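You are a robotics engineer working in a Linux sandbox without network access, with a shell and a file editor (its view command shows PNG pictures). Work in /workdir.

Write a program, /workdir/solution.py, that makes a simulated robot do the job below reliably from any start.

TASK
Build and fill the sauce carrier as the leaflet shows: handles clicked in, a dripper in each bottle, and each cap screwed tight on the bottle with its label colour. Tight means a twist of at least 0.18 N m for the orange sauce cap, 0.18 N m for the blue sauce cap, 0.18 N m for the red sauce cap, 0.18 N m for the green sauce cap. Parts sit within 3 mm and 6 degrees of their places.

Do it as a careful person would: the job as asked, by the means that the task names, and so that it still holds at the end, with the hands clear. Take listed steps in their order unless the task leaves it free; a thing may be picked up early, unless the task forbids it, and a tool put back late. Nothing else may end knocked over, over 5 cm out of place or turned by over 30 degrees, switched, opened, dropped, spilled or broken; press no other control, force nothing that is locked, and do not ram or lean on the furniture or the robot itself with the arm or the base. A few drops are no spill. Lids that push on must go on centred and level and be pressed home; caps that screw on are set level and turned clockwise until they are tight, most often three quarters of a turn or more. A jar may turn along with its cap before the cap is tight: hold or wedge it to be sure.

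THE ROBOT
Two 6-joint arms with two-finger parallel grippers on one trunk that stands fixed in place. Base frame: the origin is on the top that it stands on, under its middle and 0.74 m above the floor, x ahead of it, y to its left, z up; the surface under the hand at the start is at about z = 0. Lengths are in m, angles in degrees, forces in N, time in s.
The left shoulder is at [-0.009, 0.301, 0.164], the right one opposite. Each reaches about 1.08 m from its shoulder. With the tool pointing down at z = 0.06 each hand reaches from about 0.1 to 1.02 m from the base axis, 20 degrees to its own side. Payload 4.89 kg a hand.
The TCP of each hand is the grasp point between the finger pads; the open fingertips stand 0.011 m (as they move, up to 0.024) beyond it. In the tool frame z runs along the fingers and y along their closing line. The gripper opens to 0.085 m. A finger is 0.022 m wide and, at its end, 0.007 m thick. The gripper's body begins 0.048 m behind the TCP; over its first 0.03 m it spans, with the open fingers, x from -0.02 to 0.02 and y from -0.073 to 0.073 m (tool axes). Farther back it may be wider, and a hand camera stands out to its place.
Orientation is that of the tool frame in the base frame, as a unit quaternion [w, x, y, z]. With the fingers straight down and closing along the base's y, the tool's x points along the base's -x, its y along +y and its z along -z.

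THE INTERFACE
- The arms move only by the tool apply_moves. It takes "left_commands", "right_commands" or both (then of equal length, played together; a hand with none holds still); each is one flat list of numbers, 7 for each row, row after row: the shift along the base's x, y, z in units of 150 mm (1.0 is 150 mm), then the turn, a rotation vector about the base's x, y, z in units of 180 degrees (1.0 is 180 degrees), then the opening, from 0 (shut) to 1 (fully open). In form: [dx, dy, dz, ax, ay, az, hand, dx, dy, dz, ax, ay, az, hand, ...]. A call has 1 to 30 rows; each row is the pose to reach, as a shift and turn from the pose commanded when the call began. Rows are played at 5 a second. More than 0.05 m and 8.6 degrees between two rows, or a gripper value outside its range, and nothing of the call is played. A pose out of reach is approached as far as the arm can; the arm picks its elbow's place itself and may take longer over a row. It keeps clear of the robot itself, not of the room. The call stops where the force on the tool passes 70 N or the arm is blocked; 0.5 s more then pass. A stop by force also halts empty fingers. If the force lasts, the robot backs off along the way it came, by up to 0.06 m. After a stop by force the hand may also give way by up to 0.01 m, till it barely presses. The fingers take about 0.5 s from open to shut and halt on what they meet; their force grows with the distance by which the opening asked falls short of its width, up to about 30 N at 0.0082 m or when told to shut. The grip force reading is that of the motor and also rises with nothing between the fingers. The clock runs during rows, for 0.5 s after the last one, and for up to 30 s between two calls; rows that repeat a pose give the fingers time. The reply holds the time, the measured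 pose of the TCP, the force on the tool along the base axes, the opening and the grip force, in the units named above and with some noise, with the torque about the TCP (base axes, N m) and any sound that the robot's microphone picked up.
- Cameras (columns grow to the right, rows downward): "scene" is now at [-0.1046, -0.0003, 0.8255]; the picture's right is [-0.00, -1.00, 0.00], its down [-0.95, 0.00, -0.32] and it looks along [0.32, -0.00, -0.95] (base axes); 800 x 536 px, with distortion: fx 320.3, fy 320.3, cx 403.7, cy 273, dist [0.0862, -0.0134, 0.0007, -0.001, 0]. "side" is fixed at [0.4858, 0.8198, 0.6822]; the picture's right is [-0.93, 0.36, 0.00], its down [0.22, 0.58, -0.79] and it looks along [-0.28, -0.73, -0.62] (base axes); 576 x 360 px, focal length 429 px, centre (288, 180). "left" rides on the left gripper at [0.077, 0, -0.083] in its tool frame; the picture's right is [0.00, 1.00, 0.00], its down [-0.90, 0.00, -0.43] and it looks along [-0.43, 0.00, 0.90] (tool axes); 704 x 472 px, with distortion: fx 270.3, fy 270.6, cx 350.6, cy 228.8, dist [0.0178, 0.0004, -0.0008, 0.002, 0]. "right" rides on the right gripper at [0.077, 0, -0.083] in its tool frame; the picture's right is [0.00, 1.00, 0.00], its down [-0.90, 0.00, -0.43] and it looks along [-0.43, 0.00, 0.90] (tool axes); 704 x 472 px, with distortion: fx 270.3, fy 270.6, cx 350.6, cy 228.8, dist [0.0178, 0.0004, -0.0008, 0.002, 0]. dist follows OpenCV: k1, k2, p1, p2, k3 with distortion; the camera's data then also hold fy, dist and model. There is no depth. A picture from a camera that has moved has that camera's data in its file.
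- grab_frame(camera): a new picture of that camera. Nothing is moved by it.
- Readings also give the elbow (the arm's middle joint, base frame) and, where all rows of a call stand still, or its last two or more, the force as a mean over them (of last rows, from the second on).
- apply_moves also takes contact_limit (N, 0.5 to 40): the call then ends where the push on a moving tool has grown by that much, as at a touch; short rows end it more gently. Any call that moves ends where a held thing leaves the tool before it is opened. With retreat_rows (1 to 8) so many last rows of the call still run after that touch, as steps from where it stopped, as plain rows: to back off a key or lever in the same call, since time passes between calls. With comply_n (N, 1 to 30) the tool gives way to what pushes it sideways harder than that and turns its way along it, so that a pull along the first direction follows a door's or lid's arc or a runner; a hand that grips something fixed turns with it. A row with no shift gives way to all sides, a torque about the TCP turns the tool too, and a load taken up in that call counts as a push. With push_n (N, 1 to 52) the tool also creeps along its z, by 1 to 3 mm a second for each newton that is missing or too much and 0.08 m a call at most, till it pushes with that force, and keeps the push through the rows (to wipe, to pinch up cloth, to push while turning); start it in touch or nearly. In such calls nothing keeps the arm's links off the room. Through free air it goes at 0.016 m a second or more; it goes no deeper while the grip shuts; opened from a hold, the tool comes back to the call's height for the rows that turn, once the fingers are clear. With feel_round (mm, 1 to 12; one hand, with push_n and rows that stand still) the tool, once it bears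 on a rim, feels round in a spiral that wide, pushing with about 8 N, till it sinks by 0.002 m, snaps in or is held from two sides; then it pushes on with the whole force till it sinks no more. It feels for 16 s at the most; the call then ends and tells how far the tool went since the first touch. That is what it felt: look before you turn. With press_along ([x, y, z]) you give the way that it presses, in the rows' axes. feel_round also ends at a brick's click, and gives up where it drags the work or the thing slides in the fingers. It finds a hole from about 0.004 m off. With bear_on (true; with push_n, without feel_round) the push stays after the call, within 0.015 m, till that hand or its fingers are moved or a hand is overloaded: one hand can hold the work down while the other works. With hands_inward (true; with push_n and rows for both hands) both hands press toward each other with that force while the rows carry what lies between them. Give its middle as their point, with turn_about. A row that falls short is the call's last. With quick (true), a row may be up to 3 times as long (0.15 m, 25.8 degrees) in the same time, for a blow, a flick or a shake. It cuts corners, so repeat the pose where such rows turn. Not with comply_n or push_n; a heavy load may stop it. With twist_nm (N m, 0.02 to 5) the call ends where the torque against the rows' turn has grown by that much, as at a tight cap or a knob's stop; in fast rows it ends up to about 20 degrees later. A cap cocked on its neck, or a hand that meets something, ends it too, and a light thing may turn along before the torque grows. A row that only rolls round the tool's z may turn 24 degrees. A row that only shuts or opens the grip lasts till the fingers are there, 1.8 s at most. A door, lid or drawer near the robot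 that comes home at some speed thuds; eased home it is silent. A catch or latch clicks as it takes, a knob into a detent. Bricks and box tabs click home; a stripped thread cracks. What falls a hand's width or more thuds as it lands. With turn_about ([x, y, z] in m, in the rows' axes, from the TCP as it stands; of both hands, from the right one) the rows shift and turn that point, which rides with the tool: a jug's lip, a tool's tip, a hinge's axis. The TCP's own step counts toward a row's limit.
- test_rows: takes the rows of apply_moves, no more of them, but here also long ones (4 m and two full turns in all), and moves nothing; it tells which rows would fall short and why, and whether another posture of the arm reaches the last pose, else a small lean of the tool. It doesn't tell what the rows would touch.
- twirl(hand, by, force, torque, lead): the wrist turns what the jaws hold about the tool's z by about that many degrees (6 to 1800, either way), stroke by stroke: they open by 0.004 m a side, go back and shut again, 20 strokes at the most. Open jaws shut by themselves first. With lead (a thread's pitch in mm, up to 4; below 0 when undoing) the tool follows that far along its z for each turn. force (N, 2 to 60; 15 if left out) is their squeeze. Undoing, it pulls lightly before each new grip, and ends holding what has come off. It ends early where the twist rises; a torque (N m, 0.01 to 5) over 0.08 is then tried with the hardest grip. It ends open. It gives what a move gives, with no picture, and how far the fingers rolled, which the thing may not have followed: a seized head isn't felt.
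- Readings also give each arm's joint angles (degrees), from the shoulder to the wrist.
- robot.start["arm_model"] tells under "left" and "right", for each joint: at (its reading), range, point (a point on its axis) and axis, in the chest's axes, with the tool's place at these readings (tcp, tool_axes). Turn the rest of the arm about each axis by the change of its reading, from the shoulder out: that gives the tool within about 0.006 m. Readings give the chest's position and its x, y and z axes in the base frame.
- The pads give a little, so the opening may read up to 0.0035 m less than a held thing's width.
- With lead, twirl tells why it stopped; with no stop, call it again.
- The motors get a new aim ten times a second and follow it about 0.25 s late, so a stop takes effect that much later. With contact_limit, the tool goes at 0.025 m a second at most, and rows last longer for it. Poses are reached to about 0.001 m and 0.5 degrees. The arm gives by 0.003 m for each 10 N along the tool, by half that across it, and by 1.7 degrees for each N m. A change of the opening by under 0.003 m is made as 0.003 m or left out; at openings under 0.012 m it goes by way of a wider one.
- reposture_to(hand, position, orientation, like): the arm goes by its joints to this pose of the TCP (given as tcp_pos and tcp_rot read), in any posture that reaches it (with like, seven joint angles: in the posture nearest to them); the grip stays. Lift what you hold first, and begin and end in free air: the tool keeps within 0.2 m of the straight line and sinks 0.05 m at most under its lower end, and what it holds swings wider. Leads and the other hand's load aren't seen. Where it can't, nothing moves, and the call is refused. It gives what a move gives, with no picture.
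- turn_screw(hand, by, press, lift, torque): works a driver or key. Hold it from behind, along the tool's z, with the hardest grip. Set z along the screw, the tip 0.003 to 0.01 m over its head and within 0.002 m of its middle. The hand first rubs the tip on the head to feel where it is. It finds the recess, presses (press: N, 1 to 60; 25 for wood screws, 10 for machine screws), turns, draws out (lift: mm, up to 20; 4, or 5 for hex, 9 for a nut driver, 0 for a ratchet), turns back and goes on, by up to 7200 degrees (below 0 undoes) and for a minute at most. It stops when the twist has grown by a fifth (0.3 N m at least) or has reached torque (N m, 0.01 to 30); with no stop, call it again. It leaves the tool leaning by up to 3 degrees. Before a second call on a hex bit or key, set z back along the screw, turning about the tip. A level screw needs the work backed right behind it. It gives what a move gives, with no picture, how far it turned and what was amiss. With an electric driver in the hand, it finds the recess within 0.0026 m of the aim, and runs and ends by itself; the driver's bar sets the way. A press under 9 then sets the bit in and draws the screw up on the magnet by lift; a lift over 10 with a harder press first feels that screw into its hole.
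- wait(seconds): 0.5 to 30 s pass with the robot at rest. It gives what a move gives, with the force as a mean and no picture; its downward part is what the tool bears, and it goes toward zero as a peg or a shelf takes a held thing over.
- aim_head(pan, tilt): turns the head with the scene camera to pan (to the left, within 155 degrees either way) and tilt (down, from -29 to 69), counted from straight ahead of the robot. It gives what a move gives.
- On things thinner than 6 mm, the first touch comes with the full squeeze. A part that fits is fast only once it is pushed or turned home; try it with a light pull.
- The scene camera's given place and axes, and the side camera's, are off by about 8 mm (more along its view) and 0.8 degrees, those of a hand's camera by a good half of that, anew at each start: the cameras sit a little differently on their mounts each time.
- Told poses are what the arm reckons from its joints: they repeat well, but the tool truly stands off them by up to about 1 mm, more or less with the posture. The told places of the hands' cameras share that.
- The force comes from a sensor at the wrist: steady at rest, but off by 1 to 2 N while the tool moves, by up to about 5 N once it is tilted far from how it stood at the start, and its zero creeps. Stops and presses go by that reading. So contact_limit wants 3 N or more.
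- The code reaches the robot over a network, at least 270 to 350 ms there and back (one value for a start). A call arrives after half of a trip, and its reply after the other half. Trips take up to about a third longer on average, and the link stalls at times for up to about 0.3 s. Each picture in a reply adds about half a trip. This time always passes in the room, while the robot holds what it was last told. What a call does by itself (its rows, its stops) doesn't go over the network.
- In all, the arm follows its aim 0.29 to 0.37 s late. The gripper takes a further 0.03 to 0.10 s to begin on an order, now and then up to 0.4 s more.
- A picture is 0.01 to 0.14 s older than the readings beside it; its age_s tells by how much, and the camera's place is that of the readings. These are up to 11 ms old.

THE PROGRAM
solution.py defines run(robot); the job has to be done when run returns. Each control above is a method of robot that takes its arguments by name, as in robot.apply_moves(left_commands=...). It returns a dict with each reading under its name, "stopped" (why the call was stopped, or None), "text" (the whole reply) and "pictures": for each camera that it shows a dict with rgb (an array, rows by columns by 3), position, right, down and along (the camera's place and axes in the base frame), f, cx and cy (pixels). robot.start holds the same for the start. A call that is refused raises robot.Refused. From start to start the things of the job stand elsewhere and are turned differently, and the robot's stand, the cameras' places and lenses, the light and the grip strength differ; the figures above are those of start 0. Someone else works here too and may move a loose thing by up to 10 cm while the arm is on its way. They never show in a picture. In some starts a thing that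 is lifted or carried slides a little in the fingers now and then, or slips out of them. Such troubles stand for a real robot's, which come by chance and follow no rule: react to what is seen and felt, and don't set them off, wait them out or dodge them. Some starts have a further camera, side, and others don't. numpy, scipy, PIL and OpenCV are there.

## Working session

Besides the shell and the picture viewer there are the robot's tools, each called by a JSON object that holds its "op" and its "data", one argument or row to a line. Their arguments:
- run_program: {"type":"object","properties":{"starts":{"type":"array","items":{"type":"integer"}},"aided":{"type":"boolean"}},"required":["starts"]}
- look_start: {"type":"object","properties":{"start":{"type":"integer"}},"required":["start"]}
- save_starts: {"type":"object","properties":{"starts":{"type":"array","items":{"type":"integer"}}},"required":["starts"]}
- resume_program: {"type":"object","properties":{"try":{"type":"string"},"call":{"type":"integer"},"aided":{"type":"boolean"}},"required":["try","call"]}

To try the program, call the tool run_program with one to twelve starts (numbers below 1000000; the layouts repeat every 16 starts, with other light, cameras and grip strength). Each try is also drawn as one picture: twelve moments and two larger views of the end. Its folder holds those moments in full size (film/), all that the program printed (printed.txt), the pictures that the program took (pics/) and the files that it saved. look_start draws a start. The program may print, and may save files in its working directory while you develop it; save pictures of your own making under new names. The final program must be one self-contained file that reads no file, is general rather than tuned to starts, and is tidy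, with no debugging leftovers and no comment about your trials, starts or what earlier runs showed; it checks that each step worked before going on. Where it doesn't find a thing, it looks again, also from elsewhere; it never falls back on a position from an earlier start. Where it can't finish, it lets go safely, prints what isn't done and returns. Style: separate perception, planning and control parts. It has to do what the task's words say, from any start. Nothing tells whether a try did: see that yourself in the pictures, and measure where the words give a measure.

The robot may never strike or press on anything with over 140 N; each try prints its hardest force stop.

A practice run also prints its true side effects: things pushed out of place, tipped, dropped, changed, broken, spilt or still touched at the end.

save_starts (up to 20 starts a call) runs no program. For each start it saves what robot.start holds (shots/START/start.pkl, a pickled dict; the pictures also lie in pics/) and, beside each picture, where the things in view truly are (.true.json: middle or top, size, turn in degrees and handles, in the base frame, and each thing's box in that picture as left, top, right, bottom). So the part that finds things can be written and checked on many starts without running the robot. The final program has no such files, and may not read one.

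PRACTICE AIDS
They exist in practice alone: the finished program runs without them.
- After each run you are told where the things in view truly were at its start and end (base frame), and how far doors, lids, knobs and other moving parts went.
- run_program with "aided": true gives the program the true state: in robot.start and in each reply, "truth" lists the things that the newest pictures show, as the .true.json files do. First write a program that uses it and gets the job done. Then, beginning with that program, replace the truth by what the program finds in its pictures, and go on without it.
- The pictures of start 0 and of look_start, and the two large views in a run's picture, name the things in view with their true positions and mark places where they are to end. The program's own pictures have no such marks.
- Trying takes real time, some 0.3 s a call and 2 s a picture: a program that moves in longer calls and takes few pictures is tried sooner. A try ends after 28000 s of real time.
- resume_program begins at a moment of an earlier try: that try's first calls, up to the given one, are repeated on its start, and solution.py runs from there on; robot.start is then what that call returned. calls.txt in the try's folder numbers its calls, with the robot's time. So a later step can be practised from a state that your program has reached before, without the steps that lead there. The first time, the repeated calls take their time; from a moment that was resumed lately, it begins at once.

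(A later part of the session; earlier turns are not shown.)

```bash
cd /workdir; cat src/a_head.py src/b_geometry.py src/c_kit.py
```

```text
"""Build and fill the sauce carrier with two arms.

The file has five parts: geometry, the kit's shapes, perception, planning and control.
Lengths are in metres and angles in radians unless a name says otherwise. A pose is a
4 x 4 matrix. Each part's own frame has its origin in the middle of its foot, z up.
"""
import copy
import itertools
from dataclasses import dataclass
from functools import cached_property, lru_cache

import cv2
import numpy as np
from scipy.optimize import linear_sum_assignment
from scipy.sparse.csgraph import dijkstra
from scipy.spatial.distance import cdist
from scipy.spatial.transform import Rotation

MM = 0.001
DEG = np.pi / 180
X, Y, Z = np.eye(3)


# ======================================================================================
# Geometry
# ======================================================================================

def shift(vector):
    """A pose that only shifts. Like the next few functions, it also works on stacks."""
    pose = np.tile(np.eye(4), np.shape(vector)[:-1] + (1, 1))
    pose[..., :3, 3] = vector
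    return pose


def turn(rotation_vector):
    pose = shift(np.zeros(np.shape(rotation_vector)))
    pose[..., :3, :3] = Rotation.from_rotvec(rotation_vector).as_matrix()
    return pose


def standing(position, yaw=0.0):
    pose = shift(position)
    pose[..., 0, 0] = pose[..., 1, 1] = np.cos(yaw)
    pose[..., 0, 1], pose[..., 1, 0] = -np.sin(yaw), np.sin(yaw)
    return pose


def inverse(pose):
    result = pose.copy()
    result[..., :3, :3] = np.swapaxes(pose[..., :3, :3], -1, -2)
    result[..., :3, 3:] = -result[..., :3, :3] @ pose[..., :3, 3:]
    return result


def apply(pose, points):
    """The points moved by one pose, or one copy of them for each pose of a stack."""
    origin = pose[:3, 3] if pose.ndim == 2 else pose[:, None, :3, 3]
    return np.asarray(points) @ np.swapaxes(pose[..., :3, :3], -1, -2) + origin


def raised(pose, height):
    return shift(height * Z) @ pose


def backed_off(pose, distance):
    """The pose drawn back along its own z."""
    return pose @ shift(-distance * Z)


def grid(*axes):
    return np.stack(np.meshgrid(*axes, indexing="ij"), axis=-1).reshape(-1, len(axes))


def nudged(pose, step):
    """The pose shifted by step[:3] and turned about its origin by step[3:], in outer axes."""
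    result = turn(step[3:]) @ pose
    result[:3, 3] = pose[:3, 3] + step[:3]
    return result


def difference(pose, other):
    """The step that nudges `other` into `pose`."""
    rotation = Rotation.from_matrix(pose[:3, :3] @ other[:3, :3].T)
    return np.r_[pose[:3, 3] - other[:3, 3], rotation.as_rotvec()]


def yaw_of(pose):
    return np.arctan2(pose[1, 0], pose[0, 0])


def wrapped(angle):
    return (angle + np.pi) % (2 * np.pi) - np.pi


def length(vectors):
    return np.linalg.norm(vectors, axis=-1)


def unit(vectors):
    return vectors / np.maximum(length(vectors), 1e-12)[..., None]


def circle(count):
    angles = (np.arange(count) + 0.5) * 2 * np.pi / count
    return np.c_[np.cos(angles), np.sin(angles), np.zeros(count)]


class Solid:
    """A convex body with flat faces: all points p with normals @ p <= offsets."""

    def __init__(self, normals, offsets, corners, frame):
        self.back, self.corners = inverse(frame), apply(frame, corners)
        self.normals = normals @ frame[:3, :3].T
        self.offsets = offsets + self.normals @ frame[:3, 3]

    def distance(self, points):
        beyond = self.beyond(apply(self.back, points))
        return length(np.maximum(beyond, 0)) + np.minimum(beyond.max(axis=-1), 0)

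    def hides(self, eye, points, margin):
        """Which points lie behind the body, grown by the margin, as seen from the eye."""
        start = self.normals @ eye - self.offsets - margin
        rate = (points - eye) @ self.normals.T
        rate[np.abs(rate) < 1e-12] = 1e-12
        crossing = -start / rate
        enter = np.where(rate < 0, crossing, 0).max(axis=-1)
        leave = np.where(rate > 0, crossing, 1).min(axis=-1)
        return np.maximum(enter, 0) < np.minimum(leave, 1)


class Box(Solid):
    def __init__(self, spans, frame):
        self.low, self.high = np.sort(spans, axis=1).T
        super().__init__(np.r_[np.eye(3), -np.eye(3)], np.r_[self.high, -self.low], grid(*spans), frame)

    def beyond(self, local):
        return np.maximum(self.low - local, local - self.high)


class Cone(Solid):
    def __init__(self, z0, r0, z1, r1, frame, sides=24):
        self.heights, self.radii, self.frame = (z0, z1), (r0, r1), frame
        radial = circle(sides)
        normals = unit(radial * (z1 - z0) + Z * (r0 - r1))
        offsets = np.sum(normals * (radial * r0 * np.cos(np.pi / sides) + Z * z0), axis=1)
        super().__init__(np.r_[normals, [Z, -Z]], np.r_[offsets, z1, -z0],
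                         np.r_[radial * r0 + Z * z0, radial * r1 + Z * z1], frame)

    def beyond(self, local):
        height = local[..., 2]
        return np.stack([length(local[..., :2]) - np.interp(height, self.heights, self.radii),
                         np.maximum(self.heights[0] - height, height - self.heights[1])], axis=-1)

    def silhouettes(self, eye):
        (z0, z1), (r0, r1), local = self.heights, self.radii, apply(self.back, eye)
        cosine = (r0 + (r1 - r0) * (local[2] - z0) / (z1 - z0)) / max(length(local[:2]), MM)
        for sign in (1, -1) if abs(cosine) < 1 else ():
            angle = np.arctan2(local[1], local[0]) + sign * np.arccos(cosine)
            radial = np.array([np.cos(angle), np.sin(angle), 0])
            yield apply(self.frame, [radial * r0 + Z * z0, radial * r1 + Z * z1])


class Shape:
    """A rigid thing as convex solids, with the edges that it shows in a picture.

    The building methods take millimetres and return the shape, so that they chain.
    """

    def __init__(self, spacing_mm=2.0):
        self.spacing = spacing_mm * MM
        self.solids, self.cones = [], []
        self.points, self.tangents = np.zeros((0, 3)), np.zeros((0, 3))

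    def _add_edge(self, points, tangents):
        self.points = np.r_[self.points, points]
        self.tangents = np.r_[self.tangents, np.broadcast_to(tangents, points.shape)]

    def _along(self, start, end):
        count = max(1, int(round(length(end - start) / self.spacing)))
        return start + np.outer((np.arange(count) + 0.5) / count, end - start)

    def boxes(self, spans_mm, frame=np.eye(4), creases=True):
        """Adds boxes that are joined into one body, and the creases of that body."""
        boxes = [Box(np.array(spans) * MM, frame) for spans in spans_mm]
        self.solids += boxes
        for box in boxes if creases else ():
            for start, end in itertools.combinations(box.corners, 2):
                across = np.eye(3)[start == end]
                if len(across) != 2:
                    continue
                points = self._along(start, end)
                filled = sum(self.distance(points + 0.1 * MM * (signs @ across)) < 0
                             for signs in np.array([[1, 1], [1, -1], [-1, 1], [-1, -1]]))
                self._add_edge(points[filled % 2 == 1], unit(end - start))
        return self

    def lathe(self, profile_mm, frame=np.eye(4)):
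        """Adds a turned body, given as (height, radius) pairs along the frame's z."""
        profile = np.array(profile_mm) * MM
        for (z0, r0), (z1, r1) in zip(profile, profile[1:]):
            if z1 > z0:
                self.cones.append(Cone(z0, r0, z1, r1, frame))
                self.solids.append(self.cones[-1])
        return self

    def rings(self, rings_mm, frame=np.eye(4)):
        """Adds round edges, given as (height, radius) pairs along the frame's z."""
        for height, radius in np.array(rings_mm) * MM:
            radial = circle(max(16, int(2 * np.pi * radius / self.spacing)))
            self._add_edge(apply(frame, radial * radius + Z * height),
                           np.cross(Z, radial) @ frame[:3, :3].T)
        return self

    def lines(self, vertices_mm):
        """Adds a chain of straight edges."""
        vertices = np.array(vertices_mm) * MM
        for start, end in zip(vertices, vertices[1:]):
            self._add_edge(self._along(start, end), unit(end - start))
        return self

    @cached_property
    def corners(self):
        return np.vstack([solid.corners for solid in self.solids])

    @cached_property
    def cores(self):
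        """Points well inside the solids."""
        return np.vstack([(solid.corners + solid.corners.mean(axis=0)) / 2 for solid in self.solids])

    @cached_property
    def extremes(self):
        """Some dozens of the corners, spread evenly over the shape."""
        chosen = self.corners[:1]
        for _ in range(60):
            chosen = np.r_[chosen, self.corners[[cdist(self.corners, chosen).min(axis=1).argmax()]]]
        return chosen

    @cached_property
    def bounds(self):
        return Box(np.c_[self.corners.min(axis=0), self.corners.max(axis=0)], np.eye(4))

    @cached_property
    def crosswise(self):
        """The same shape with only the edges along its y; the others tell little when seen edge-on."""
        shape, along_y = copy.copy(self), np.abs(self.tangents[:, 1]) > 0.99
        shape.points, shape.tangents = self.points[along_y], self.tangents[along_y]
        return shape

    @cached_property
    def middle(self):
        return (self.bounds.low + self.bounds.high) / 2

    def distance(self, points):
        return np.min([solid.distance(points) for solid in self.solids], axis=0)

    def hides(self, eye, points, margin):
        if not self.solids:
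            return np.zeros(len(points), bool)
        hidden = self.bounds.hides(eye, points, margin)
        if hidden.any():
            hidden[hidden] = np.any([solid.hides(eye, points[hidden], margin)
                                     for solid in self.solids], axis=0)
        return hidden

    def outline(self, eye):
        """Points and tangents of the edges and silhouettes in sight of the eye."""
        points, tangents = [self.points], [self.tangents]
        for cone in self.cones:
            for start, end in cone.silhouettes(eye):
                points.append(self._along(start, end))
                tangents.append(np.tile(unit(end - start), (len(points[-1]), 1)))
        points, tangents = np.vstack(points), np.vstack(tangents)
        seen = ~self.hides(eye, points, -0.1 * MM)
        return points[seen], tangents[seen]


# ======================================================================================
# The kit and the hand
# ======================================================================================

def mirrored(spans_list, axis):
    """The boxes and their mirror images along one axis."""
    flipped = [[(-high, -low) if index == axis else (low, high)
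                for index, (low, high) in enumerate(spans)] for spans in spans_list]
    return list(spans_list) + flipped


def base_shape():
    end = [[(119.3, 137.3), (-45, 45), (12, 72)], [(112.1, 119.3), (-26.9, 26.9), (12, 72)]]
    end += mirrored([[(112.1, 119.3), (34.4, 45), (12, 72)]], 1)
    shape = Shape(2.5).boxes([[(-137.3, 137.3), (-48, 48), (0, 12)]] + mirrored(end, 0))
    for hole in grid((-128.4, 128.4), (-28.1, 28.1), [0]):
        shape.rings([(72, 3.5)], shift(hole * MM))
    return shape


def slat_shape():
    teeth = mirrored([[(3.6, 53.4), (-3, 3), (0, 55)], [(60.6, 118), (-3, 3), (0, 55)]], 0)
    return Shape(1.5).boxes([[(-118, 118), (-3, 3), (0, 30)]] + teeth)


def divider_shape():
    hooks = mirrored([[(34.3, 40), (-2.5, 2.5), (20, 30)]], 0)
    return Shape(1.25).boxes([[(-40, 40), (-2.5, 2.5), (30, 56)],
                              [(-26.5, 26.5), (-2.5, 2.5), (0, 30)]] + hooks)


def handle_shape():
    grip, across = [(-15.8, 7.4), (15.8, 7.4)], shift(66.5 * MM * Z) @ turn(X * 90 * DEG)
    shape = Shape().lathe(grip, across).rings(grip, across)
    wire = np.array([(0, 28.1, 0), (0, 28.1, 55), (0, 26.6, 60.8), (0, 22.4, 65), (0, 16, 66.5)])
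    for half in wire, wire * [1, -1, 1]:
        for start, step in zip(half, np.diff(half, axis=0)):
            frame = shift(start * MM) @ turn(-X * np.arctan2(step[1], step[2]))
            shape.lathe([(0, 2.9), (length(step), 2.9)], frame)
    return shape


def bottle_shape():
    profile = [(0, 22.6), (18, 22.6), (42, 21.6), (58, 23.2), (82, 23.2), (100, 17.8),
               (120, 10), (130, 10), (130, 10.9), (142, 10.9)]
    return Shape().lathe(profile).rings([(0, 22.6), (82, 23.2), (142, 10.9), (142, 7.4)])


def dripper_shape():
    profile = [(0, 6.75), (9.3, 6.75), (9.3, 10.1), (12, 10.1), (12, 6.15), (22, 6.15)]
    return Shape(1).lathe(profile).rings([(0, 6.75), (12, 10.1), (22, 6.15), (22, 1.7)])


def cap_shape():
    profile = [(0, 14.65), (30, 14.65)]
    return Shape(1.5).lathe(profile).rings(profile)


def tray_shape(half_x, half_y, racks=()):
    shape = Shape(5).boxes(racks)
    floor = [[(-half_x, half_x), (-half_y, half_y), (0, 4)]]
    rims = mirrored([[(half_x - 7, half_x), (-half_y, half_y), (4, 12)]], 0)
    rims += mirrored([[(-half_x, half_x), (half_y - 7, half_y), (4, 12)]], 1)
    for x, y in (half_x, half_y), (-half_x, -half_y):
        shape.lines([(x, -0.88 * y, 12), (x, 0.88 * y, 12)])
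        shape.lines([(-0.9 * x, y, 12), (0.9 * x, y, 12)])
    return shape.boxes(floor + rims, creases=False)


def leaflet_shape():
    """The room that the leaning leaflet takes, with its origin in the middle of its lower edge."""
    return Shape().boxes([[(0, 10), (-225, 225), (0, 305)]], turn(Y * 30 * DEG), creases=False)


@dataclass(frozen=True)
class Pinch:
    """A way to hold a part, in millimetres and degrees.

    The pads meet the part `width` apart, on either side of `point`, along `closing`. The
    fingertips reach `bite` beyond that point. The hand may lean by any of the `leans`.
    With `on_shoulder`, the fingertips rest on a shoulder of the part, so that it can't tilt.
    """
    point: tuple
    width: float
    bite: float
    leans: tuple
    closing: tuple = (0, 1, 0)
    on_shoulder: bool = False


@dataclass(eq=False)
class Kind:
    """What things of one sort have in common.

    `skin` lists points of the surface (mm) that show one of the `colours`, and `tints` tell
    the sauces apart. `rests` are the turns (degrees) from upright in which it can lie, rising, and
    `spins` the turns about its own z that change nothing. Things that are hard to spot are first
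    sought on their `tray`, which may have `sockets` for them (x, y in mm, yaw in degrees). A thing
    counts as seen with `least_in_sight` of its outline in sight, and `least_support` (upright, lying) of that on edges.
    The first of the `pinches` is the one to fit it with; the others serve to stand it up.
    """
    name: str
    count: int
    shape: Shape
    colours: tuple = ()
    skin: np.ndarray = None
    tints: tuple = ()
    rests: tuple = ((0, 0, 0),)
    spins: tuple = (0, 180)
    tray: "Kind" = None
    sockets: tuple = ()
    viewing_distance: float = 0.24
    least_in_sight: float = 0.6
    least_support: tuple = ()
    pinches: tuple = ()

    @property
    def is_round(self):
        return len(self.spins) > 2

    @property
    def sight(self):
        """How far a camera can make out such a thing."""
        return 2.2 * self.viewing_distance

    @cached_property
    def resting_poses(self):
        """One pose for each way of lying, on a floor at z = 0 with the middle over the origin."""
        turns = turn(np.array(self.rests) * DEG) @ shift(-self.shape.middle)
        return shift(-apply(turns, self.shape.corners).min(axis=1) * Z) @ turns


def band(radius, *heights):
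    return np.vstack([circle(6) * radius + Z * height for height in heights])


ANY_SPIN = tuple(range(0, 360, 15))
SAUCES = ("orange", "blue", "red", "green")
RACKS = [[(50, 131.5), (-126, 126), (4, 18.5)], [(-12, 12), (-120, 120), (4, 18)],
         [(-95, -64.5), (-110, 110), (4, 22)]]
TRAY_FLOOR = 4 * MM
CAP_WIDTH = 29.7 * MM
LOOSE, HELD, FITTED = "loose", "held", "fitted"

LEAFLET = Kind("leaflet", 1, leaflet_shape())
BLUE_TRAY = Kind("blue tray", 1, tray_shape(147.5, 133, RACKS), ("slate",),
                 grid((-125, -40, 30), np.linspace(-110, 110, 6), [4]), spins=(0,), least_support=(0.58,))
WHITE_TRAY = Kind("white tray", 1, tray_shape(149, 120.5), ("white",),
                  grid(np.linspace(-130, 130, 5), np.linspace(-105, 105, 4), [4]),
                  least_in_sight=0.7, least_support=(0.68,))
BASE = Kind("base", 1, base_shape(), ("walnut",),
            np.r_[grid((-90, -30, 30, 90), (-20, 20), [12]), grid((-128, 128), (-40, 0, 40), [72])],
            least_in_sight=0.45, least_support=(0.58,),
            pinches=(Pinch((124.7, 0, 60), 25.2, 14, (0, 15), closing=(1, 0, 0)),))
SLAT = Kind("slat", 2, slat_shape(), ("wood",), grid((-105, -80, -30, 30, 80, 105), [0], (35, 54)),
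            rests=((0, 0, 0), (90, 0, 0)), tray=BLUE_TRAY, sockets=((62, 0, 90), (120, 0, 90)),
            least_in_sight=0.45, least_support=(0.45, 0.45),
            pinches=(Pinch((0, 0, 44), 6, 12, (0, 15, 30)),))
DIVIDER = Kind("divider", 3, divider_shape(), ("wood",), grid((-30, -10, 10, 30), [0], (36, 55)),
               rests=((0, 0, 0), (90, 0, 0)), tray=BLUE_TRAY,
               sockets=((0, -88, 90), (0, 0, 90), (0, 88, 90)),
               least_in_sight=0.45, least_support=(0.52, 0.52),
               pinches=(Pinch((0, 0, 47), 5, 10, (0, 15, 30)),))
HANDLE = Kind("handle", 2, handle_shape(), ("red",),
              apply(turn(X * 90 * DEG), band(4, -11, 11)) + 66.5 * Z,
              rests=((0, 0, 0), (0, 86, 0)), tray=BLUE_TRAY, sockets=((-80, -60, 0), (-80, 60, 0)),
              least_support=(0.48, 0.45), pinches=(Pinch((0, 0, 52), 62, 9, (0, 15, 30, 45, 60)),))
BOTTLE = Kind("bottle", 4, bottle_shape(), ("orange", "white", "red", "green"),
              np.r_[band(16, 15), band(16, 92), band(11, 106)],
              tints=((0.22, 0.27), (0.06, 0.14), (0.62, 0.45), (0.02, 0.42)),
              rests=((0, 0, 0), (0, 90, 0)), spins=ANY_SPIN, least_in_sight=0.7, least_support=(0.48, 0.51),
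              pinches=(Pinch((0, 0, 135), 22.4, 13, (0, 15, 30)),
                       Pinch((0, 0, 66), 46.4, 14, (30, 45, 60, 90, 115))))
DRIPPER = Kind("dripper", 4, dripper_shape(), ("white",), np.r_[band(8, 12), band(4.5, 22)],
               rests=((0, 0, 0), (0, 70, 0), (0, 110, 0)), spins=ANY_SPIN,
               tray=WHITE_TRAY, viewing_distance=0.14, least_in_sight=0.8, least_support=(0.36, 0.42),
               pinches=(Pinch((0, 0, 18), 12.5, 6.2, (0,), on_shoulder=True),
                        Pinch((0, 0, 10.7), 20.2, 3, (35, 60, 90, 120)),
                        Pinch((0, 0, 6), 20.2, 3, (90,)), Pinch((0, 0, 15.5), 20.2, 3, (90,))))
CAP = Kind("cap", 4, cap_shape(), SAUCES, np.r_[band(10, 8), band(10, 28)],
           tints=((0.46, 0.54), (-0.3, -0.32), (1.0, 0.17), (-0.32, 0.38)),
           rests=((0, 0, 0), (0, 90, 0)), spins=ANY_SPIN, least_in_sight=0.7, least_support=(0.6, 0.71),
           pinches=(Pinch((0, 0, 20), 29.7, 8, (0, 15, 30, 45, 60)),))
TRAYS = (BLUE_TRAY, WHITE_TRAY)
FIXTURES = TRAYS + (BASE,)
PARTS = (BOTTLE, CAP, HANDLE, SLAT, DIVIDER, DRIPPER)
KINDS = FIXTURES + PARTS


@dataclass(eq=False)
class Thing:
    """One thing, as last seen.

    `extent` tells how much outline that sighting rested on. A thing that sits in a socket or a
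    seat has a `carrier`, and goes along with it.
    """
    kind: Kind
    pose: np.ndarray
    tint: np.ndarray = None
    support: float = 0.0
    extent: float = 0.0
    sauce: str = ""
    doubted: bool = False
    state: str = LOOSE
    carrier: "Thing" = None

    @property
    def upright(self):
        return self.pose[2, 2] > 0.99

    @property
    def middle(self):
        return apply(self.pose, self.kind.shape.middle)

    @property
    def top(self):
        return apply(self.pose, self.kind.shape.bounds.high * Z)

    @property
    def corners(self):
        return apply(self.pose, self.kind.shape.corners)

    def distance(self, points):
        return self.kind.shape.distance(apply(inverse(self.pose), points))

    def overlaps(self, other):
        return any(a.distance(apply(b.pose, b.kind.shape.cores)).min() < -MM
                   for a, b in ((self, other), (other, self)))


def fingertip(width):
    """How far the fingertips stand beyond the TCP at this opening."""
    return -0.0328 + np.sqrt(0.0572 ** 2 - (width / 2 - 0.0057) ** 2)


def hand_shape(width):
    """The fingers, their links and the palm in the tool frame."""
    gap, tip = width / 2 / MM, fingertip(width) / MM
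    finger = [[(-11, 11), (gap, gap + 7), (tip - 37.5, tip)],
              [(-7.5, 7.5), (gap + 7, gap + 13), (tip - 37.5, tip - 6)],
              [(-14, 14), (gap, gap + 32), (tip - 55, tip - 37.5)],
              [(-19, 19), (max(gap * 0.6, 5), 72), (-90, tip - 55)]]
    return Shape(50).boxes(mirrored(finger, 1) + [[(-20, 20), (-45, 45), (-90, -54)]])


def open_fingers():
    """The edges of the fully open fingers that a hand's camera sees."""
    shape = Shape(1.5)
    for chain in ([(10.54, 49.82, -25), (10.62, 49.75, -10)],
                  [(10.81, 49.48, -1), (10.74, 49.45, 6)],
                  [(10.05, 48.91, 8.63), (10.05, 42.74, 8.57)],
                  [(6, 42.85, 10.9), (-6, 42.85, 10.9)],
                  [(-11.28, 42.98, 5), (-11.48, 43.07, -25)],
                  [(9.17, 28.03, -50.98), (8.88, 19.59, -60.48)],
                  [(11.22, 74.8, -46.08), (11.88, 74.36, -38.16)],
                  [(8.18, 65.77, -34.24), (8.33, 60.65, -32.52)]):
        shape.lines(chain).lines(np.array(chain) * [1, -1, 1])
    return shape


OPEN_FINGERS = open_fingers()
CAMERA_HOUSINGS = Shape().boxes([[(60, 98), (-21, 21), (-120, -78)], [(-55, -33), (-20, 20), (-125, -80)]],
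                                creases=False)
FULLY_OPEN = 0.085
SIDES = ("left", "right")
OTHER = {"left": "right", "right": "left"}
```

```bash
cd /workdir; cat src/h_hand.py
```

```text
# ======================================================================================
# Control: one arm
# ======================================================================================

ROW_UNITS = np.array([0.15] * 3 + [np.pi] * 3)
BRISK, STEADY, CAREFUL, CREEP = 0.042, 0.016, 0.005, 0.002  # metres per row
TURN_PER_ROW = 7.5 * DEG


class Setback(Exception):
    """Something did not go as planned; the step can be tried again."""


class Hand:
    """Moves one arm and reads its sensors. `readings` is shared by both hands."""

    def __init__(self, robot, readings, side):
        self.robot, self.readings, self.side = robot, readings, side
        shoulder = np.add(robot.start["arm_model"][side]["point"][0], robot.start["chest position"])
        self.linkage = Linkage(shoulder)
        self.mount = NOMINAL_MOUNT
        self.opening = FULLY_OPEN
        self.load, self.load_pose, self.load_width = None, None, 0.0
        self.among_things = False
        self.snaps_heard = 0

    def read(self, name):
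        return np.array(self.readings[f"{self.side}_{name}"], float)

    @property
    def pose(self):
        rotation = Rotation.from_quat(np.roll(self.read("tcp_rot"), -1))
        return shift(self.read("tcp_pos")) @ turn(rotation.as_rotvec())

    @property
    def height(self):
        return self.read("tcp_pos")[2]

    @property
    def twist(self):
        return self.read("ft_torque")[2]

    @property
    def posture(self):
        return self.posture_for(self.pose)

    def posture_for(self, pose):
        return self.linkage.postures(pose[None])[0]

    @property
    def width(self):
        return float(np.clip(self.read("width"), 0, FULLY_OPEN))

    @property
    def load_points(self):
        return apply(self.load_pose, self.load.kind.shape.extremes) if self.load else np.zeros((0, 3))

    def picture(self):
        return Picture(self.robot.grab_frame(camera=self.side)["pictures"][self.side])

    def send(self, steps, **options):
        """Plays one row for each step from the present pose. True if a touch ended it early."""
        rows = np.c_[np.array(steps) / ROW_UNITS, np.full(len(steps), self.opening / FULLY_OPEN)]
        try:
            reply = self.robot.apply_moves(**{f"{self.side}_commands": rows.ravel().tolist()}, **options)
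        except self.robot.Refused as refusal:
            raise Setback(f"a move was refused: {refusal}") from refusal
        self.readings.clear()
        self.readings.update(reply)
        self.among_things |= "contact_limit" in options
        self.snaps_heard += any(sound in str(reply.get("heard")) for sound in ("snap", "click"))
        self._check_load()
        if reply["stopped"] and "contact_limit" not in options:
            raise Setback(f"the {self.side} arm {reply['stopped']}")
        return bool(reply["stopped"])

    def _check_load(self):
        part = self.load
        if part:
            part.pose = self.pose @ self.load_pose
            if self.width < 0.5 * self.load_width:
                self.load, part.state, part.doubted = None, LOOSE, True
                raise Setback(f"the {part.kind.name} slipped out of the fingers")

    def _travel(self, poses_at, stride, **options):
        """Goes along poses_at(0..1), setting off and arriving gently."""
        way = poses_at(np.linspace(0, 1, 21))
        steps = 20 * np.array([difference(after, before) for before, after in zip(way, way[1:])])
        rows = max(length(steps[:, :3]).max() / stride, length(steps[:, 3:]).max() / TURN_PER_ROW, 1)
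        calls = int(max(rows // 29, length(steps[:, 3:]).max() // (165 * DEG))) + 1
        paces = np.r_[0.5, np.ones(int(np.ceil(rows / calls)) - 1), 0.5]
        for call in range(calls):
            poses = poses_at((call + np.cumsum(paces) / paces.sum()) / calls)
            if self.send([difference(pose, self.pose) for pose in poses], **options):
                return True
            if length(difference(poses[-1], self.pose) * [1, 1, 1, 0.1, 0.1, 0.1]) > 6 * MM:
                raise Setback(f"the {self.side} arm fell short of its aim")
        return False

    def follow(self, route):
        self.among_things = False
        for posture in route:
            start = self.posture
            self._travel(lambda shares: self.linkage.poses(start + np.outer(shares, posture - start)), BRISK)

    def glide(self, pose, stride=STEADY, **options):
        """Goes straight to a pose. With contact_limit, True if it touched something on the way."""
        start = self.pose
        step = difference(pose, start)
        return self._travel(lambda shares: [nudged(start, share * step) for share in shares], stride, **options)

    def close_in(self, pose):
        """Goes to a pose along the tool's z, feeling for anything in the way."""
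        self.glide(backed_off(pose, 0.04))
        if self.glide(pose, CAREFUL, contact_limit=6):
            raise Setback(f"the {self.side} hand met something")
        self.settle_at(pose)

    def settle_at(self, pose):
        """Makes small corrections till the tool stands as near to the pose as the arm allows."""
        for _ in range(4):
            error = difference(pose, self.pose)
            if length(error[:2]) < 0.3 * MM and length(error[:3]) < MM:
                return
            self.send([error])

    def set_opening(self, opening):
        self.opening = min(opening, FULLY_OPEN)
        self.send(np.zeros((2, 6)))

    def pinch(self, width):
        """Shuts the fingers on something of this width. If there is none, they open again."""
        self.set_opening(0)
        closed_on_it = max(width - 4.5 * MM, 0.4 * width) < self.width < width + 3 * MM
        if not closed_on_it:
            self.set_opening(max(width, self.width) + FINGER_PLAY)
        return closed_on_it

    def hold(self, part, pose_in_tool):
        self.load, self.load_pose, self.load_width = part, pose_in_tool, self.width
        part.state, part.carrier = HELD, None

    def let_go(self):
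        if self.load:
            self.load.state, self.load = LOOSE, None
        self.set_opening(self.width + FINGER_PLAY)

    def back_off(self):
        self.send(np.linspace(0, difference(backed_off(self.pose, STAND_OFF), self.pose), 6)[1:])
        self.among_things = False

    def withdraw(self):
        """Lets go of whatever the fingers hold, and backs out from among the things."""
        if self.opening == 0 and self.width > 2 * MM:
            self.let_go()
        if self.among_things:
            self.back_off()

    def touch_down(self, reach):
        """Goes down, by this much at most, till the tool or its load bears on something."""
        return self.glide(raised(self.pose, -reach), CREEP, contact_limit=5)

    def press(self, force):
        """Presses down on what the tool touches, and keeps pressing."""
        self.send(np.zeros((8, 6)), push_n=force, press_along=[0, 0, -1], bear_on=True)

    def ease_off(self, sideways=(0, 0)):
        """Ends a hard press, in which the arm has sprung back by about 0.02 m and given way sideways."""
        self.send(np.linspace(0, np.r_[sideways, 0.022, 0, 0, 0], 6)[1:])

    def spin_to(self, spin, point, per_row=TURN_PER_ROW, **options):
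        """Turns the upright tool to this spin, keeping it at the point, or over it while it pushes."""
        for remaining_calls in range(int(abs(spin - self.posture[5]) // (170 * DEG)) + 1, 0, -1):
            angle = (spin - self.posture[5]) / remaining_calls
            height = self.height if "push_n" in options else point[2]
            upright = standing(np.r_[point[:2], height], yaw_of(self.pose @ TOOL_DOWN)) @ TOOL_DOWN
            angles = np.linspace(0, angle, int(abs(angle) / per_row) + 2)
            self.send([difference(pose, self.pose) for pose in upright @ turn(np.outer(angles, -Z))], **options)
```

```bash
cd /workdir; cat src/i_job.py
```

```text
# ======================================================================================
# Control: looking at things and handling them
# ======================================================================================

SOCKET_DEPTH = 0.018
SEARCH_ROUNDS = [np.r_[[0 * Z], circle(count) * radius * MM] for count, radius in ((4, 0.8), (6, 1.4), (8, 2.2))]


class Bench:
    """Both hands at work: they get about, look, pick things up and set them down."""

    def __init__(self, robot):
        readings = dict(robot.start)
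        self.hands = {side: Hand(robot, readings, side) for side in SIDES}
        self.scene = Scene()
        self.planner = Planner(self.scene, {side: hand.linkage for side, hand in self.hands.items()},
                               lambda side: self.hands[side].posture)
        self.origin = None

    def go(self, hand, posture):
        """Brings an arm to a posture by a free way, with the other arm out of that way."""
        other = self.hands[OTHER[hand.side]]
        for arm, goal in (other, self.planner.parking(other.side)), (hand, posture):
            if length((goal - arm.posture) * TRAVEL_WEIGHTS) > (0.03 if arm is other else 0.002):
                room = self.planner.room(arm.side, other_parked=False)
                route = room.route(arm.posture, goal, max(arm.width, arm.opening), arm.load_points)
                if route is None:
                    raise Setback(f"the {arm.side} arm has no free way")
                arm.follow(route)

    def view_from(self, hand):
        """A new picture by a hand's camera."""
        screens = [(shape_of(CAMERA_POLE), np.eye(4))]
        for arm in self.hands.values():
            capsules = arm.linkage.capsules(arm.posture[None])[0]
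            screens += [(shape_of(capsules[:Linkage.ELBOW] if arm is hand else capsules), np.eye(4)),
                        (hand_shape(arm.width), arm.pose)]
        return View(hand.picture(), hand.pose @ hand.mount, tuple(screens))

    def look_at(self, hand, *things):
        """Measures the things and the hand's load from where the hand is."""
        view, places = self.view_from(hand), [thing.middle for thing in things]
        if hand.load:
            hand.load_pose = pose_in_hand(view, hand.load.kind, hand.pose, hand.load_pose)
            hand.load.pose = hand.pose @ hand.load_pose
        self.scene.update(view)
        for thing, place in zip(things, places):
            if not self.scene.measure(view, thing) or length(thing.middle - place) > 0.015:
                raise Setback(f"the {thing.kind.name} is not where it was")
        return view

    def get_ready(self):
        """Draws the arms up and in, finds where their cameras sit and looks round their shoulders."""
        for hand in self.hands.values():
            heading, reach = hand.posture[:2]
            pictures = [hand.picture()]
            for posture in ((heading, reach, CRUISE, 0, 0, 0),
                            (heading, 0.36, CRUISE, 0, 0, 0),
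                            (heading, 0.36, CRUISE, 0, 0, hand.linkage.outward * 100 * DEG)):
                hand.follow([np.array(posture)])
                pictures.append(hand.picture())
            hand.mount = measure_mount(pictures)
            self.look_at(hand)

    def find(self, *kinds):
        """Looks from one place after another till no thing of these kinds is lacking."""
        looks = []
        while self.scene.lacking(*kinds):
            lacking = self.scene.lacking(*kinds)
            if len(looks) == 20:
                raise Setback("it can't find: " + ", ".join(kind.name for kind in lacking))
            target = self.planner.next_target(lacking, looks)
            hand = self.go_to_see(target, max(kind.viewing_distance for kind in lacking),
                                  [view.eye for view, _ in looks])
            looks.append((self.view_from(hand), target))
            self.scene.update(looks[-1][0], widen=0.02 * max(len(looks) - 6, 0))

    def go_to_see(self, target, nearest, earlier_eyes):
        for side, posture in self.planner.viewpoints(target, nearest, earlier_eyes)[:6]:
            try:
                self.go(self.hands[side], posture)
                return self.hands[side]
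            except Setback as setback:
                print(f"Trying another viewpoint: {setback}.")
        raise Setback("no viewpoint can be reached")

    def stand_before(self, hand, thing, grip, opening):
        """Brings the hand to a little short of a grip on a thing, and takes a close look."""
        hand.opening = min(opening, FULLY_OPEN)
        self.go(hand, hand.posture_for(backed_off(thing.pose @ grip, STAND_OFF)))
        if abs(hand.width - hand.opening) > 3 * MM:
            hand.set_opening(opening)
        return self.look_at(hand, thing)

    def grasp(self, thing, transfer):
        """Shuts the transfer's hand on a thing. Gives the thing's pose in the tool frame."""
        hand, pinch = self.hands[transfer.side], transfer.pinch
        self.stand_before(hand, thing, transfer.grip, pinch.width * MM + FINGER_PLAY)
        hand.close_in(backed_off(thing.pose @ transfer.grip, 2 * MM * pinch.on_shoulder))
        if pinch.on_shoulder:
            hand.set_opening((pinch.width + 3.5) * MM)
            hand.touch_down(6 * MM)
            hand.glide(raised(hand.pose, -1.2 * MM))
        planned = inverse(transfer.grip)
        miss = difference(inverse(hand.pose) @ thing.pose, planned)
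        if not hand.pinch(pinch.width * MM):
            self.scene.disbelieve(thing)
            raise Setback(f"the fingers did not close on the {thing.kind.name}")
        return nudged(planned, miss * [1, 0, not pinch.on_shoulder, 0, 1, 0])

    def pick_up(self, part, transfer):
        hand, pose_in_tool = self.hands[transfer.side], self.grasp(part, transfer)
        self.origin = part.pose, part.carrier
        hand.hold(part, pose_in_tool)
        hand.glide(raised(hand.pose, LIFT))
        return hand

    def hover_over(self, hand, goal, height):
        self.look_at(hand)
        self.go(hand, hand.posture_for(raised(goal @ inverse(hand.load_pose), height)))

    @staticmethod
    def lower_load(hand, goal, height):
        """Lowers the load from a height above its goal. Tells at what height it bears, or None."""
        aim = goal @ inverse(hand.load_pose)
        if not hand.glide(raised(aim, height), CAREFUL, contact_limit=5):
            hand.settle_at(raised(aim, height))
            if not hand.touch_down(height + 0.016):
                return None
        return hand.height - aim[2, 3]

    def slide_in(self, hand, goal, depth, slack, offsets):
        """Slides the load down a seat till it bears within `slack` of its goal.

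        Where it bears on an edge, it is lifted and tried at the next offset. If none will do,
        it ends above the seat again and gives False.
        """
        height = depth
        hand.glide(raised(goal @ inverse(hand.load_pose), depth + 0.014), CAREFUL)
        for offset in offsets:
            height = self.lower_load(hand, shift(offset) @ goal, height + 3 * MM)
            if height is None:
                break
            if height < slack:
                return True
            hand.glide(raised(hand.pose, 3 * MM))
        hand.glide(raised(hand.pose, goal[2, 3] + depth + HOVER - hand.load.pose[2, 3]))
        return False

    @staticmethod
    def release(hand, pose, state, carrier):
        part = hand.load
        hand.let_go()
        part.pose, part.state, part.carrier = pose, state, carrier
        hand.back_off()

    def set_down(self, hand, spot, carrier=None):
        """Stands the load on a free spot, or in a socket of the carrier."""
        self.hover_over(hand, spot, LIFT)
        self.look_at(hand)
        if not self.slide_in(hand, spot, SOCKET_DEPTH, 0.012, SEARCH_ROUNDS[1]):
            raise Setback(f"the {hand.load.kind.name} can't be set down")
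        self.release(hand, spot, LOOSE, carrier)

    def recover(self):
        """Leaves both hands empty and clear of the things. A load goes back where it came from."""
        for hand in self.hands.values():
            if hand.load:
                self.set_down(hand, *self.origin)
            hand.withdraw()

    def stand_clear(self):
        """Lowers any load till it bears and lets go, and parks both arms."""
        for hand in sorted(self.hands.values(), key=lambda hand: not (hand.load or hand.among_things)):
            try:
                if hand.load:
                    hand.touch_down(hand.height)
                hand.withdraw()
                self.go(hand, self.planner.parking(hand.side))
            except Setback as setback:
                print(f"The {hand.side} hand stays where it is: {setback}.")


# ======================================================================================
# Control: the job
# ======================================================================================

TIGHT_TWIST = 0.18
TIGHT_CAP_HEIGHT = 0.14
THREAD_ANGLE = 660 * DEG
HARD_PRESS = 51
ATTEMPTS = 5


class Job:
    """Builds the carrier step by step, as the leaflet shows."""

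    def __init__(self, robot):
        self.bench = Bench(robot)
        self.hands, self.scene, self.planner = self.bench.hands, self.bench.scene, self.bench.planner
        self.fastenings = {CAP: (self.screw_on, self.centre), HANDLE: (self.click_in,)}
        self.parts_in = {}
        self.finished = set()

    @property
    def base(self):
        return self.scene.all_of(BASE)[0]

    def support_of(self, seat):
        """The thing that takes the seat's part."""
        if seat.kind in (DRIPPER, CAP):
            return next(part for other, part in self.parts_in.items()
                        if other.kind is BOTTLE and other.sauce == seat.sauce)
        return self.base

    def goal_of(self, seat):
        goal, support = seat.pose_on(self.base.pose), self.support_of(seat)
        if support.kind is BOTTLE:
            goal[:2, 3] = support.pose[:2, 3]
        return goal

    # ---- bringing things ----

    def bring_base_within_reach(self):
        self.bench.find(BASE)
        if self.planner.can_finish_on(self.base.pose):
            return
        slide = self.planner.base_shift(self.base)
        if slide is None:
            raise Setback("the base can't be brought within reach")
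        hand = self.hands[slide.side]
        self.bench.grasp(self.base, slide)
        hand.glide(slide.goal @ slide.grip, CAREFUL, contact_limit=15)
        self.scene.move(self.base, slide.goal)
        hand.withdraw()
        self.bench.look_at(hand, self.base)

    def insert(self, hand, seat, spin):
        part, support, depth = hand.load, self.support_of(seat), seat.depth * MM
        self.bench.hover_over(hand, self.goal_of(seat) @ spin, depth + HOVER)
        for offsets in SEARCH_ROUNDS:
            self.bench.look_at(hand, support)
            goal = self.goal_of(seat) @ spin
            if self.bench.slide_in(hand, goal, depth, np.clip(depth / 4, 3 * MM, 8 * MM), offsets):
                self.parts_in[seat] = part
                self.bench.release(hand, goal, FITTED, support)
                return
        raise Setback(f"the {seat} does not go down into its place")

    def bring(self, seats):
        """Takes a part one move nearer to one of these seats."""
        self.bench.find(BASE, seats[0].kind)
        for seat, part in ((seat, part) for seat in seats for part in self.scene.besides() if seat.takes(part)):
            goal = self.goal_of(seat)
            transfer = self.planner.transfer(part, goal, seat.depth * MM + HOVER)
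            if transfer:
                break
        else:
            raise Setback(f"no hand can bring the {seats[0]}")
        hand = self.bench.pick_up(part, transfer)
        if transfer.goal is goal:
            self.insert(hand, seat, transfer.spin)
        else:
            self.bench.set_down(hand, transfer.goal @ transfer.spin)

    # ---- fastening ----

    def stand_over(self, cap):
        """Brings a hand over a cap. Gives the hand, its grip on the cap and the spins open to it."""
        plan = self.planner.turning(cap.top)
        if plan is None:
            raise Setback("no hand can turn the cap")
        hand, postures = self.hands[plan[0]], plan[1]
        grip = inverse(cap.pose) @ hand.linkage.poses(postures)[0]
        self.scene.refer_to(self.bench.stand_before(hand, cap, grip, CAP_WIDTH + FINGER_PLAY), self.base)
        return hand, cap.pose @ grip, postures[:, 5]

    @staticmethod
    def pinch_cap(hand):
        if not hand.pinch(CAP_WIDTH):
            raise Setback("the fingers did not close on the cap")

    def screw_on(self, seat):
        """Runs a cap down its thread between the fingers, and tightens it."""
        cap = self.parts_in[seat]
        hand, grip, spins = self.stand_over(cap)
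        if cap.pose[2, 3] > TIGHT_CAP_HEIGHT + MM:
            hand.close_in(grip)
            strokes = int(np.ceil(THREAD_ANGLE / np.ptp(spins) - 0.01))
            for _ in range(strokes):
                self.pinch_cap(hand)
                hand.spin_to(spins[0] - THREAD_ANGLE / strokes, cap.top, push_n=8)
                point = np.r_[cap.top[:2], hand.height]
                hand.let_go()
                hand.spin_to(spins[0], point, 20 * DEG, quick=True)
        self.tighten(hand, cap, spins)

    @staticmethod
    def tighten(hand, cap, spins):
        """Turns a cap under pressing fingertips till they slip on it.

        The pressure wedges the bottle against the base, so that it can't turn along.
        """
        touch_height = TIGHT_CAP_HEIGHT + CAP.shape.bounds.high[2] + fingertip(0)
        hand.glide(shift(np.r_[cap.top[:2], touch_height + 0.012] - hand.pose[:3, 3]) @ hand.pose)
        hand.set_opening(0)
        idle = hand.twist
        if not hand.touch_down(0.017) or abs(hand.height - touch_height) > 2.5 * MM:
            raise Setback("the cap did not run down its thread")
        cap.pose[2, 3] = TIGHT_CAP_HEIGHT
        hand.press(HARD_PRESS)
        twists, given_way = [0], np.zeros(2)
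        for spin in spins[3::3]:
            given_way += hand.pose[:2, 3] - cap.top[:2]
            hand.spin_to(spin, cap.top, 4 * DEG, push_n=HARD_PRESS, bear_on=True)
            twists.append(hand.twist - idle)
            if min(twists[-2:]) > 1.25 * TIGHT_TWIST or len(twists) > 5:
                break
        hand.ease_off(given_way)
        hand.back_off()
        if np.mean(twists[-2:]) < 1.1 * TIGHT_TWIST:
            raise Setback(f"the cap took a twist of only {np.mean(twists[-2:]):.2f} N m")

    def centre(self, seat):
        """Lifts a bottle by its cap back to the middle of its cell, if tightening has moved it."""
        cap = self.parts_in[seat]
        for _ in range(3):
            hand, grip, _ = self.stand_over(cap)
            self.support_of(seat).pose[:2, 3] = cap.top[:2]
            error = (seat.pose_on(self.base.pose)[:3, 3] - cap.top) * [1, 1, 0]
            if length(error) < 1.5 * MM:
                return
            hand.close_in(grip)
            self.pinch_cap(hand)
            hand.glide(raised(grip, 4 * MM))
            hand.settle_at(raised(shift(error) @ grip, 4 * MM))
            hand.touch_down(0.01)
            hand.withdraw()
        raise Setback("the bottle does not stay in the middle of its cell")

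    def click_in(self, seat):
        handle = self.parts_in[seat]
        plan = self.planner.pressing(handle)
        if plan is None:
            raise Setback("no hand can press the handle")
        hand, grip = self.hands[plan[0]], inverse(handle.pose) @ plan[1]
        self.bench.stand_before(hand, handle, grip, 0)
        hand.close_in(raised(handle.pose @ grip, 0.008))
        if not hand.touch_down(0.014):
            raise Setback("the fingers met no handle")
        hand.press(HARD_PRESS)
        hand.ease_off()
        hand.back_off()
        if sum(hand.snaps_heard for hand in self.hands.values()) < sum(s.kind is HANDLE for s in self.parts_in):
            raise Setback("the handle did not click")

    # ---- the whole ----

    def persist(self, action, *arguments):
        """Does something, starting over after setbacks. True if it worked in the end."""
        for attempt in range(ATTEMPTS + 1):
            try:
                if attempt:
                    self.bench.recover()
                if attempt < ATTEMPTS:
                    action(*arguments)
                    return True
            except Setback as setback:
                print(f"Setback: {setback}.")
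        return False

    def do_step(self, seats):
        """Fills the seats of one of the leaflet's steps. True if the next step can follow."""
        for _ in range(4 * len(seats)):
            empty = [seat for seat in seats if seat not in self.parts_in]
            if not empty:
                return True
            if not self.persist(self.bring, empty):
                break
            for seat in self.parts_in.keys() & empty:
                if all([self.persist(fasten, seat) for fasten in self.fastenings.get(seat.kind, ())]):
                    self.finished.add(seat)
        return False

    def run(self):
        if (self.persist(self.bench.get_ready)
                and self.persist(self.bench.find, *FIXTURES, BOTTLE, CAP, HANDLE)
                and self.persist(self.bring_base_within_reach)):
            for step in LEAFLET_STEPS:
                if not self.do_step(step):
                    break
        self.bench.stand_clear()
        undone = [str(seat) for seat in SEATS if seat not in self.finished]
        print(f"Not done: {', '.join(undone)}." if undone else "The carrier is built and filled.")


def run(robot):
    Job(robot).run()
```

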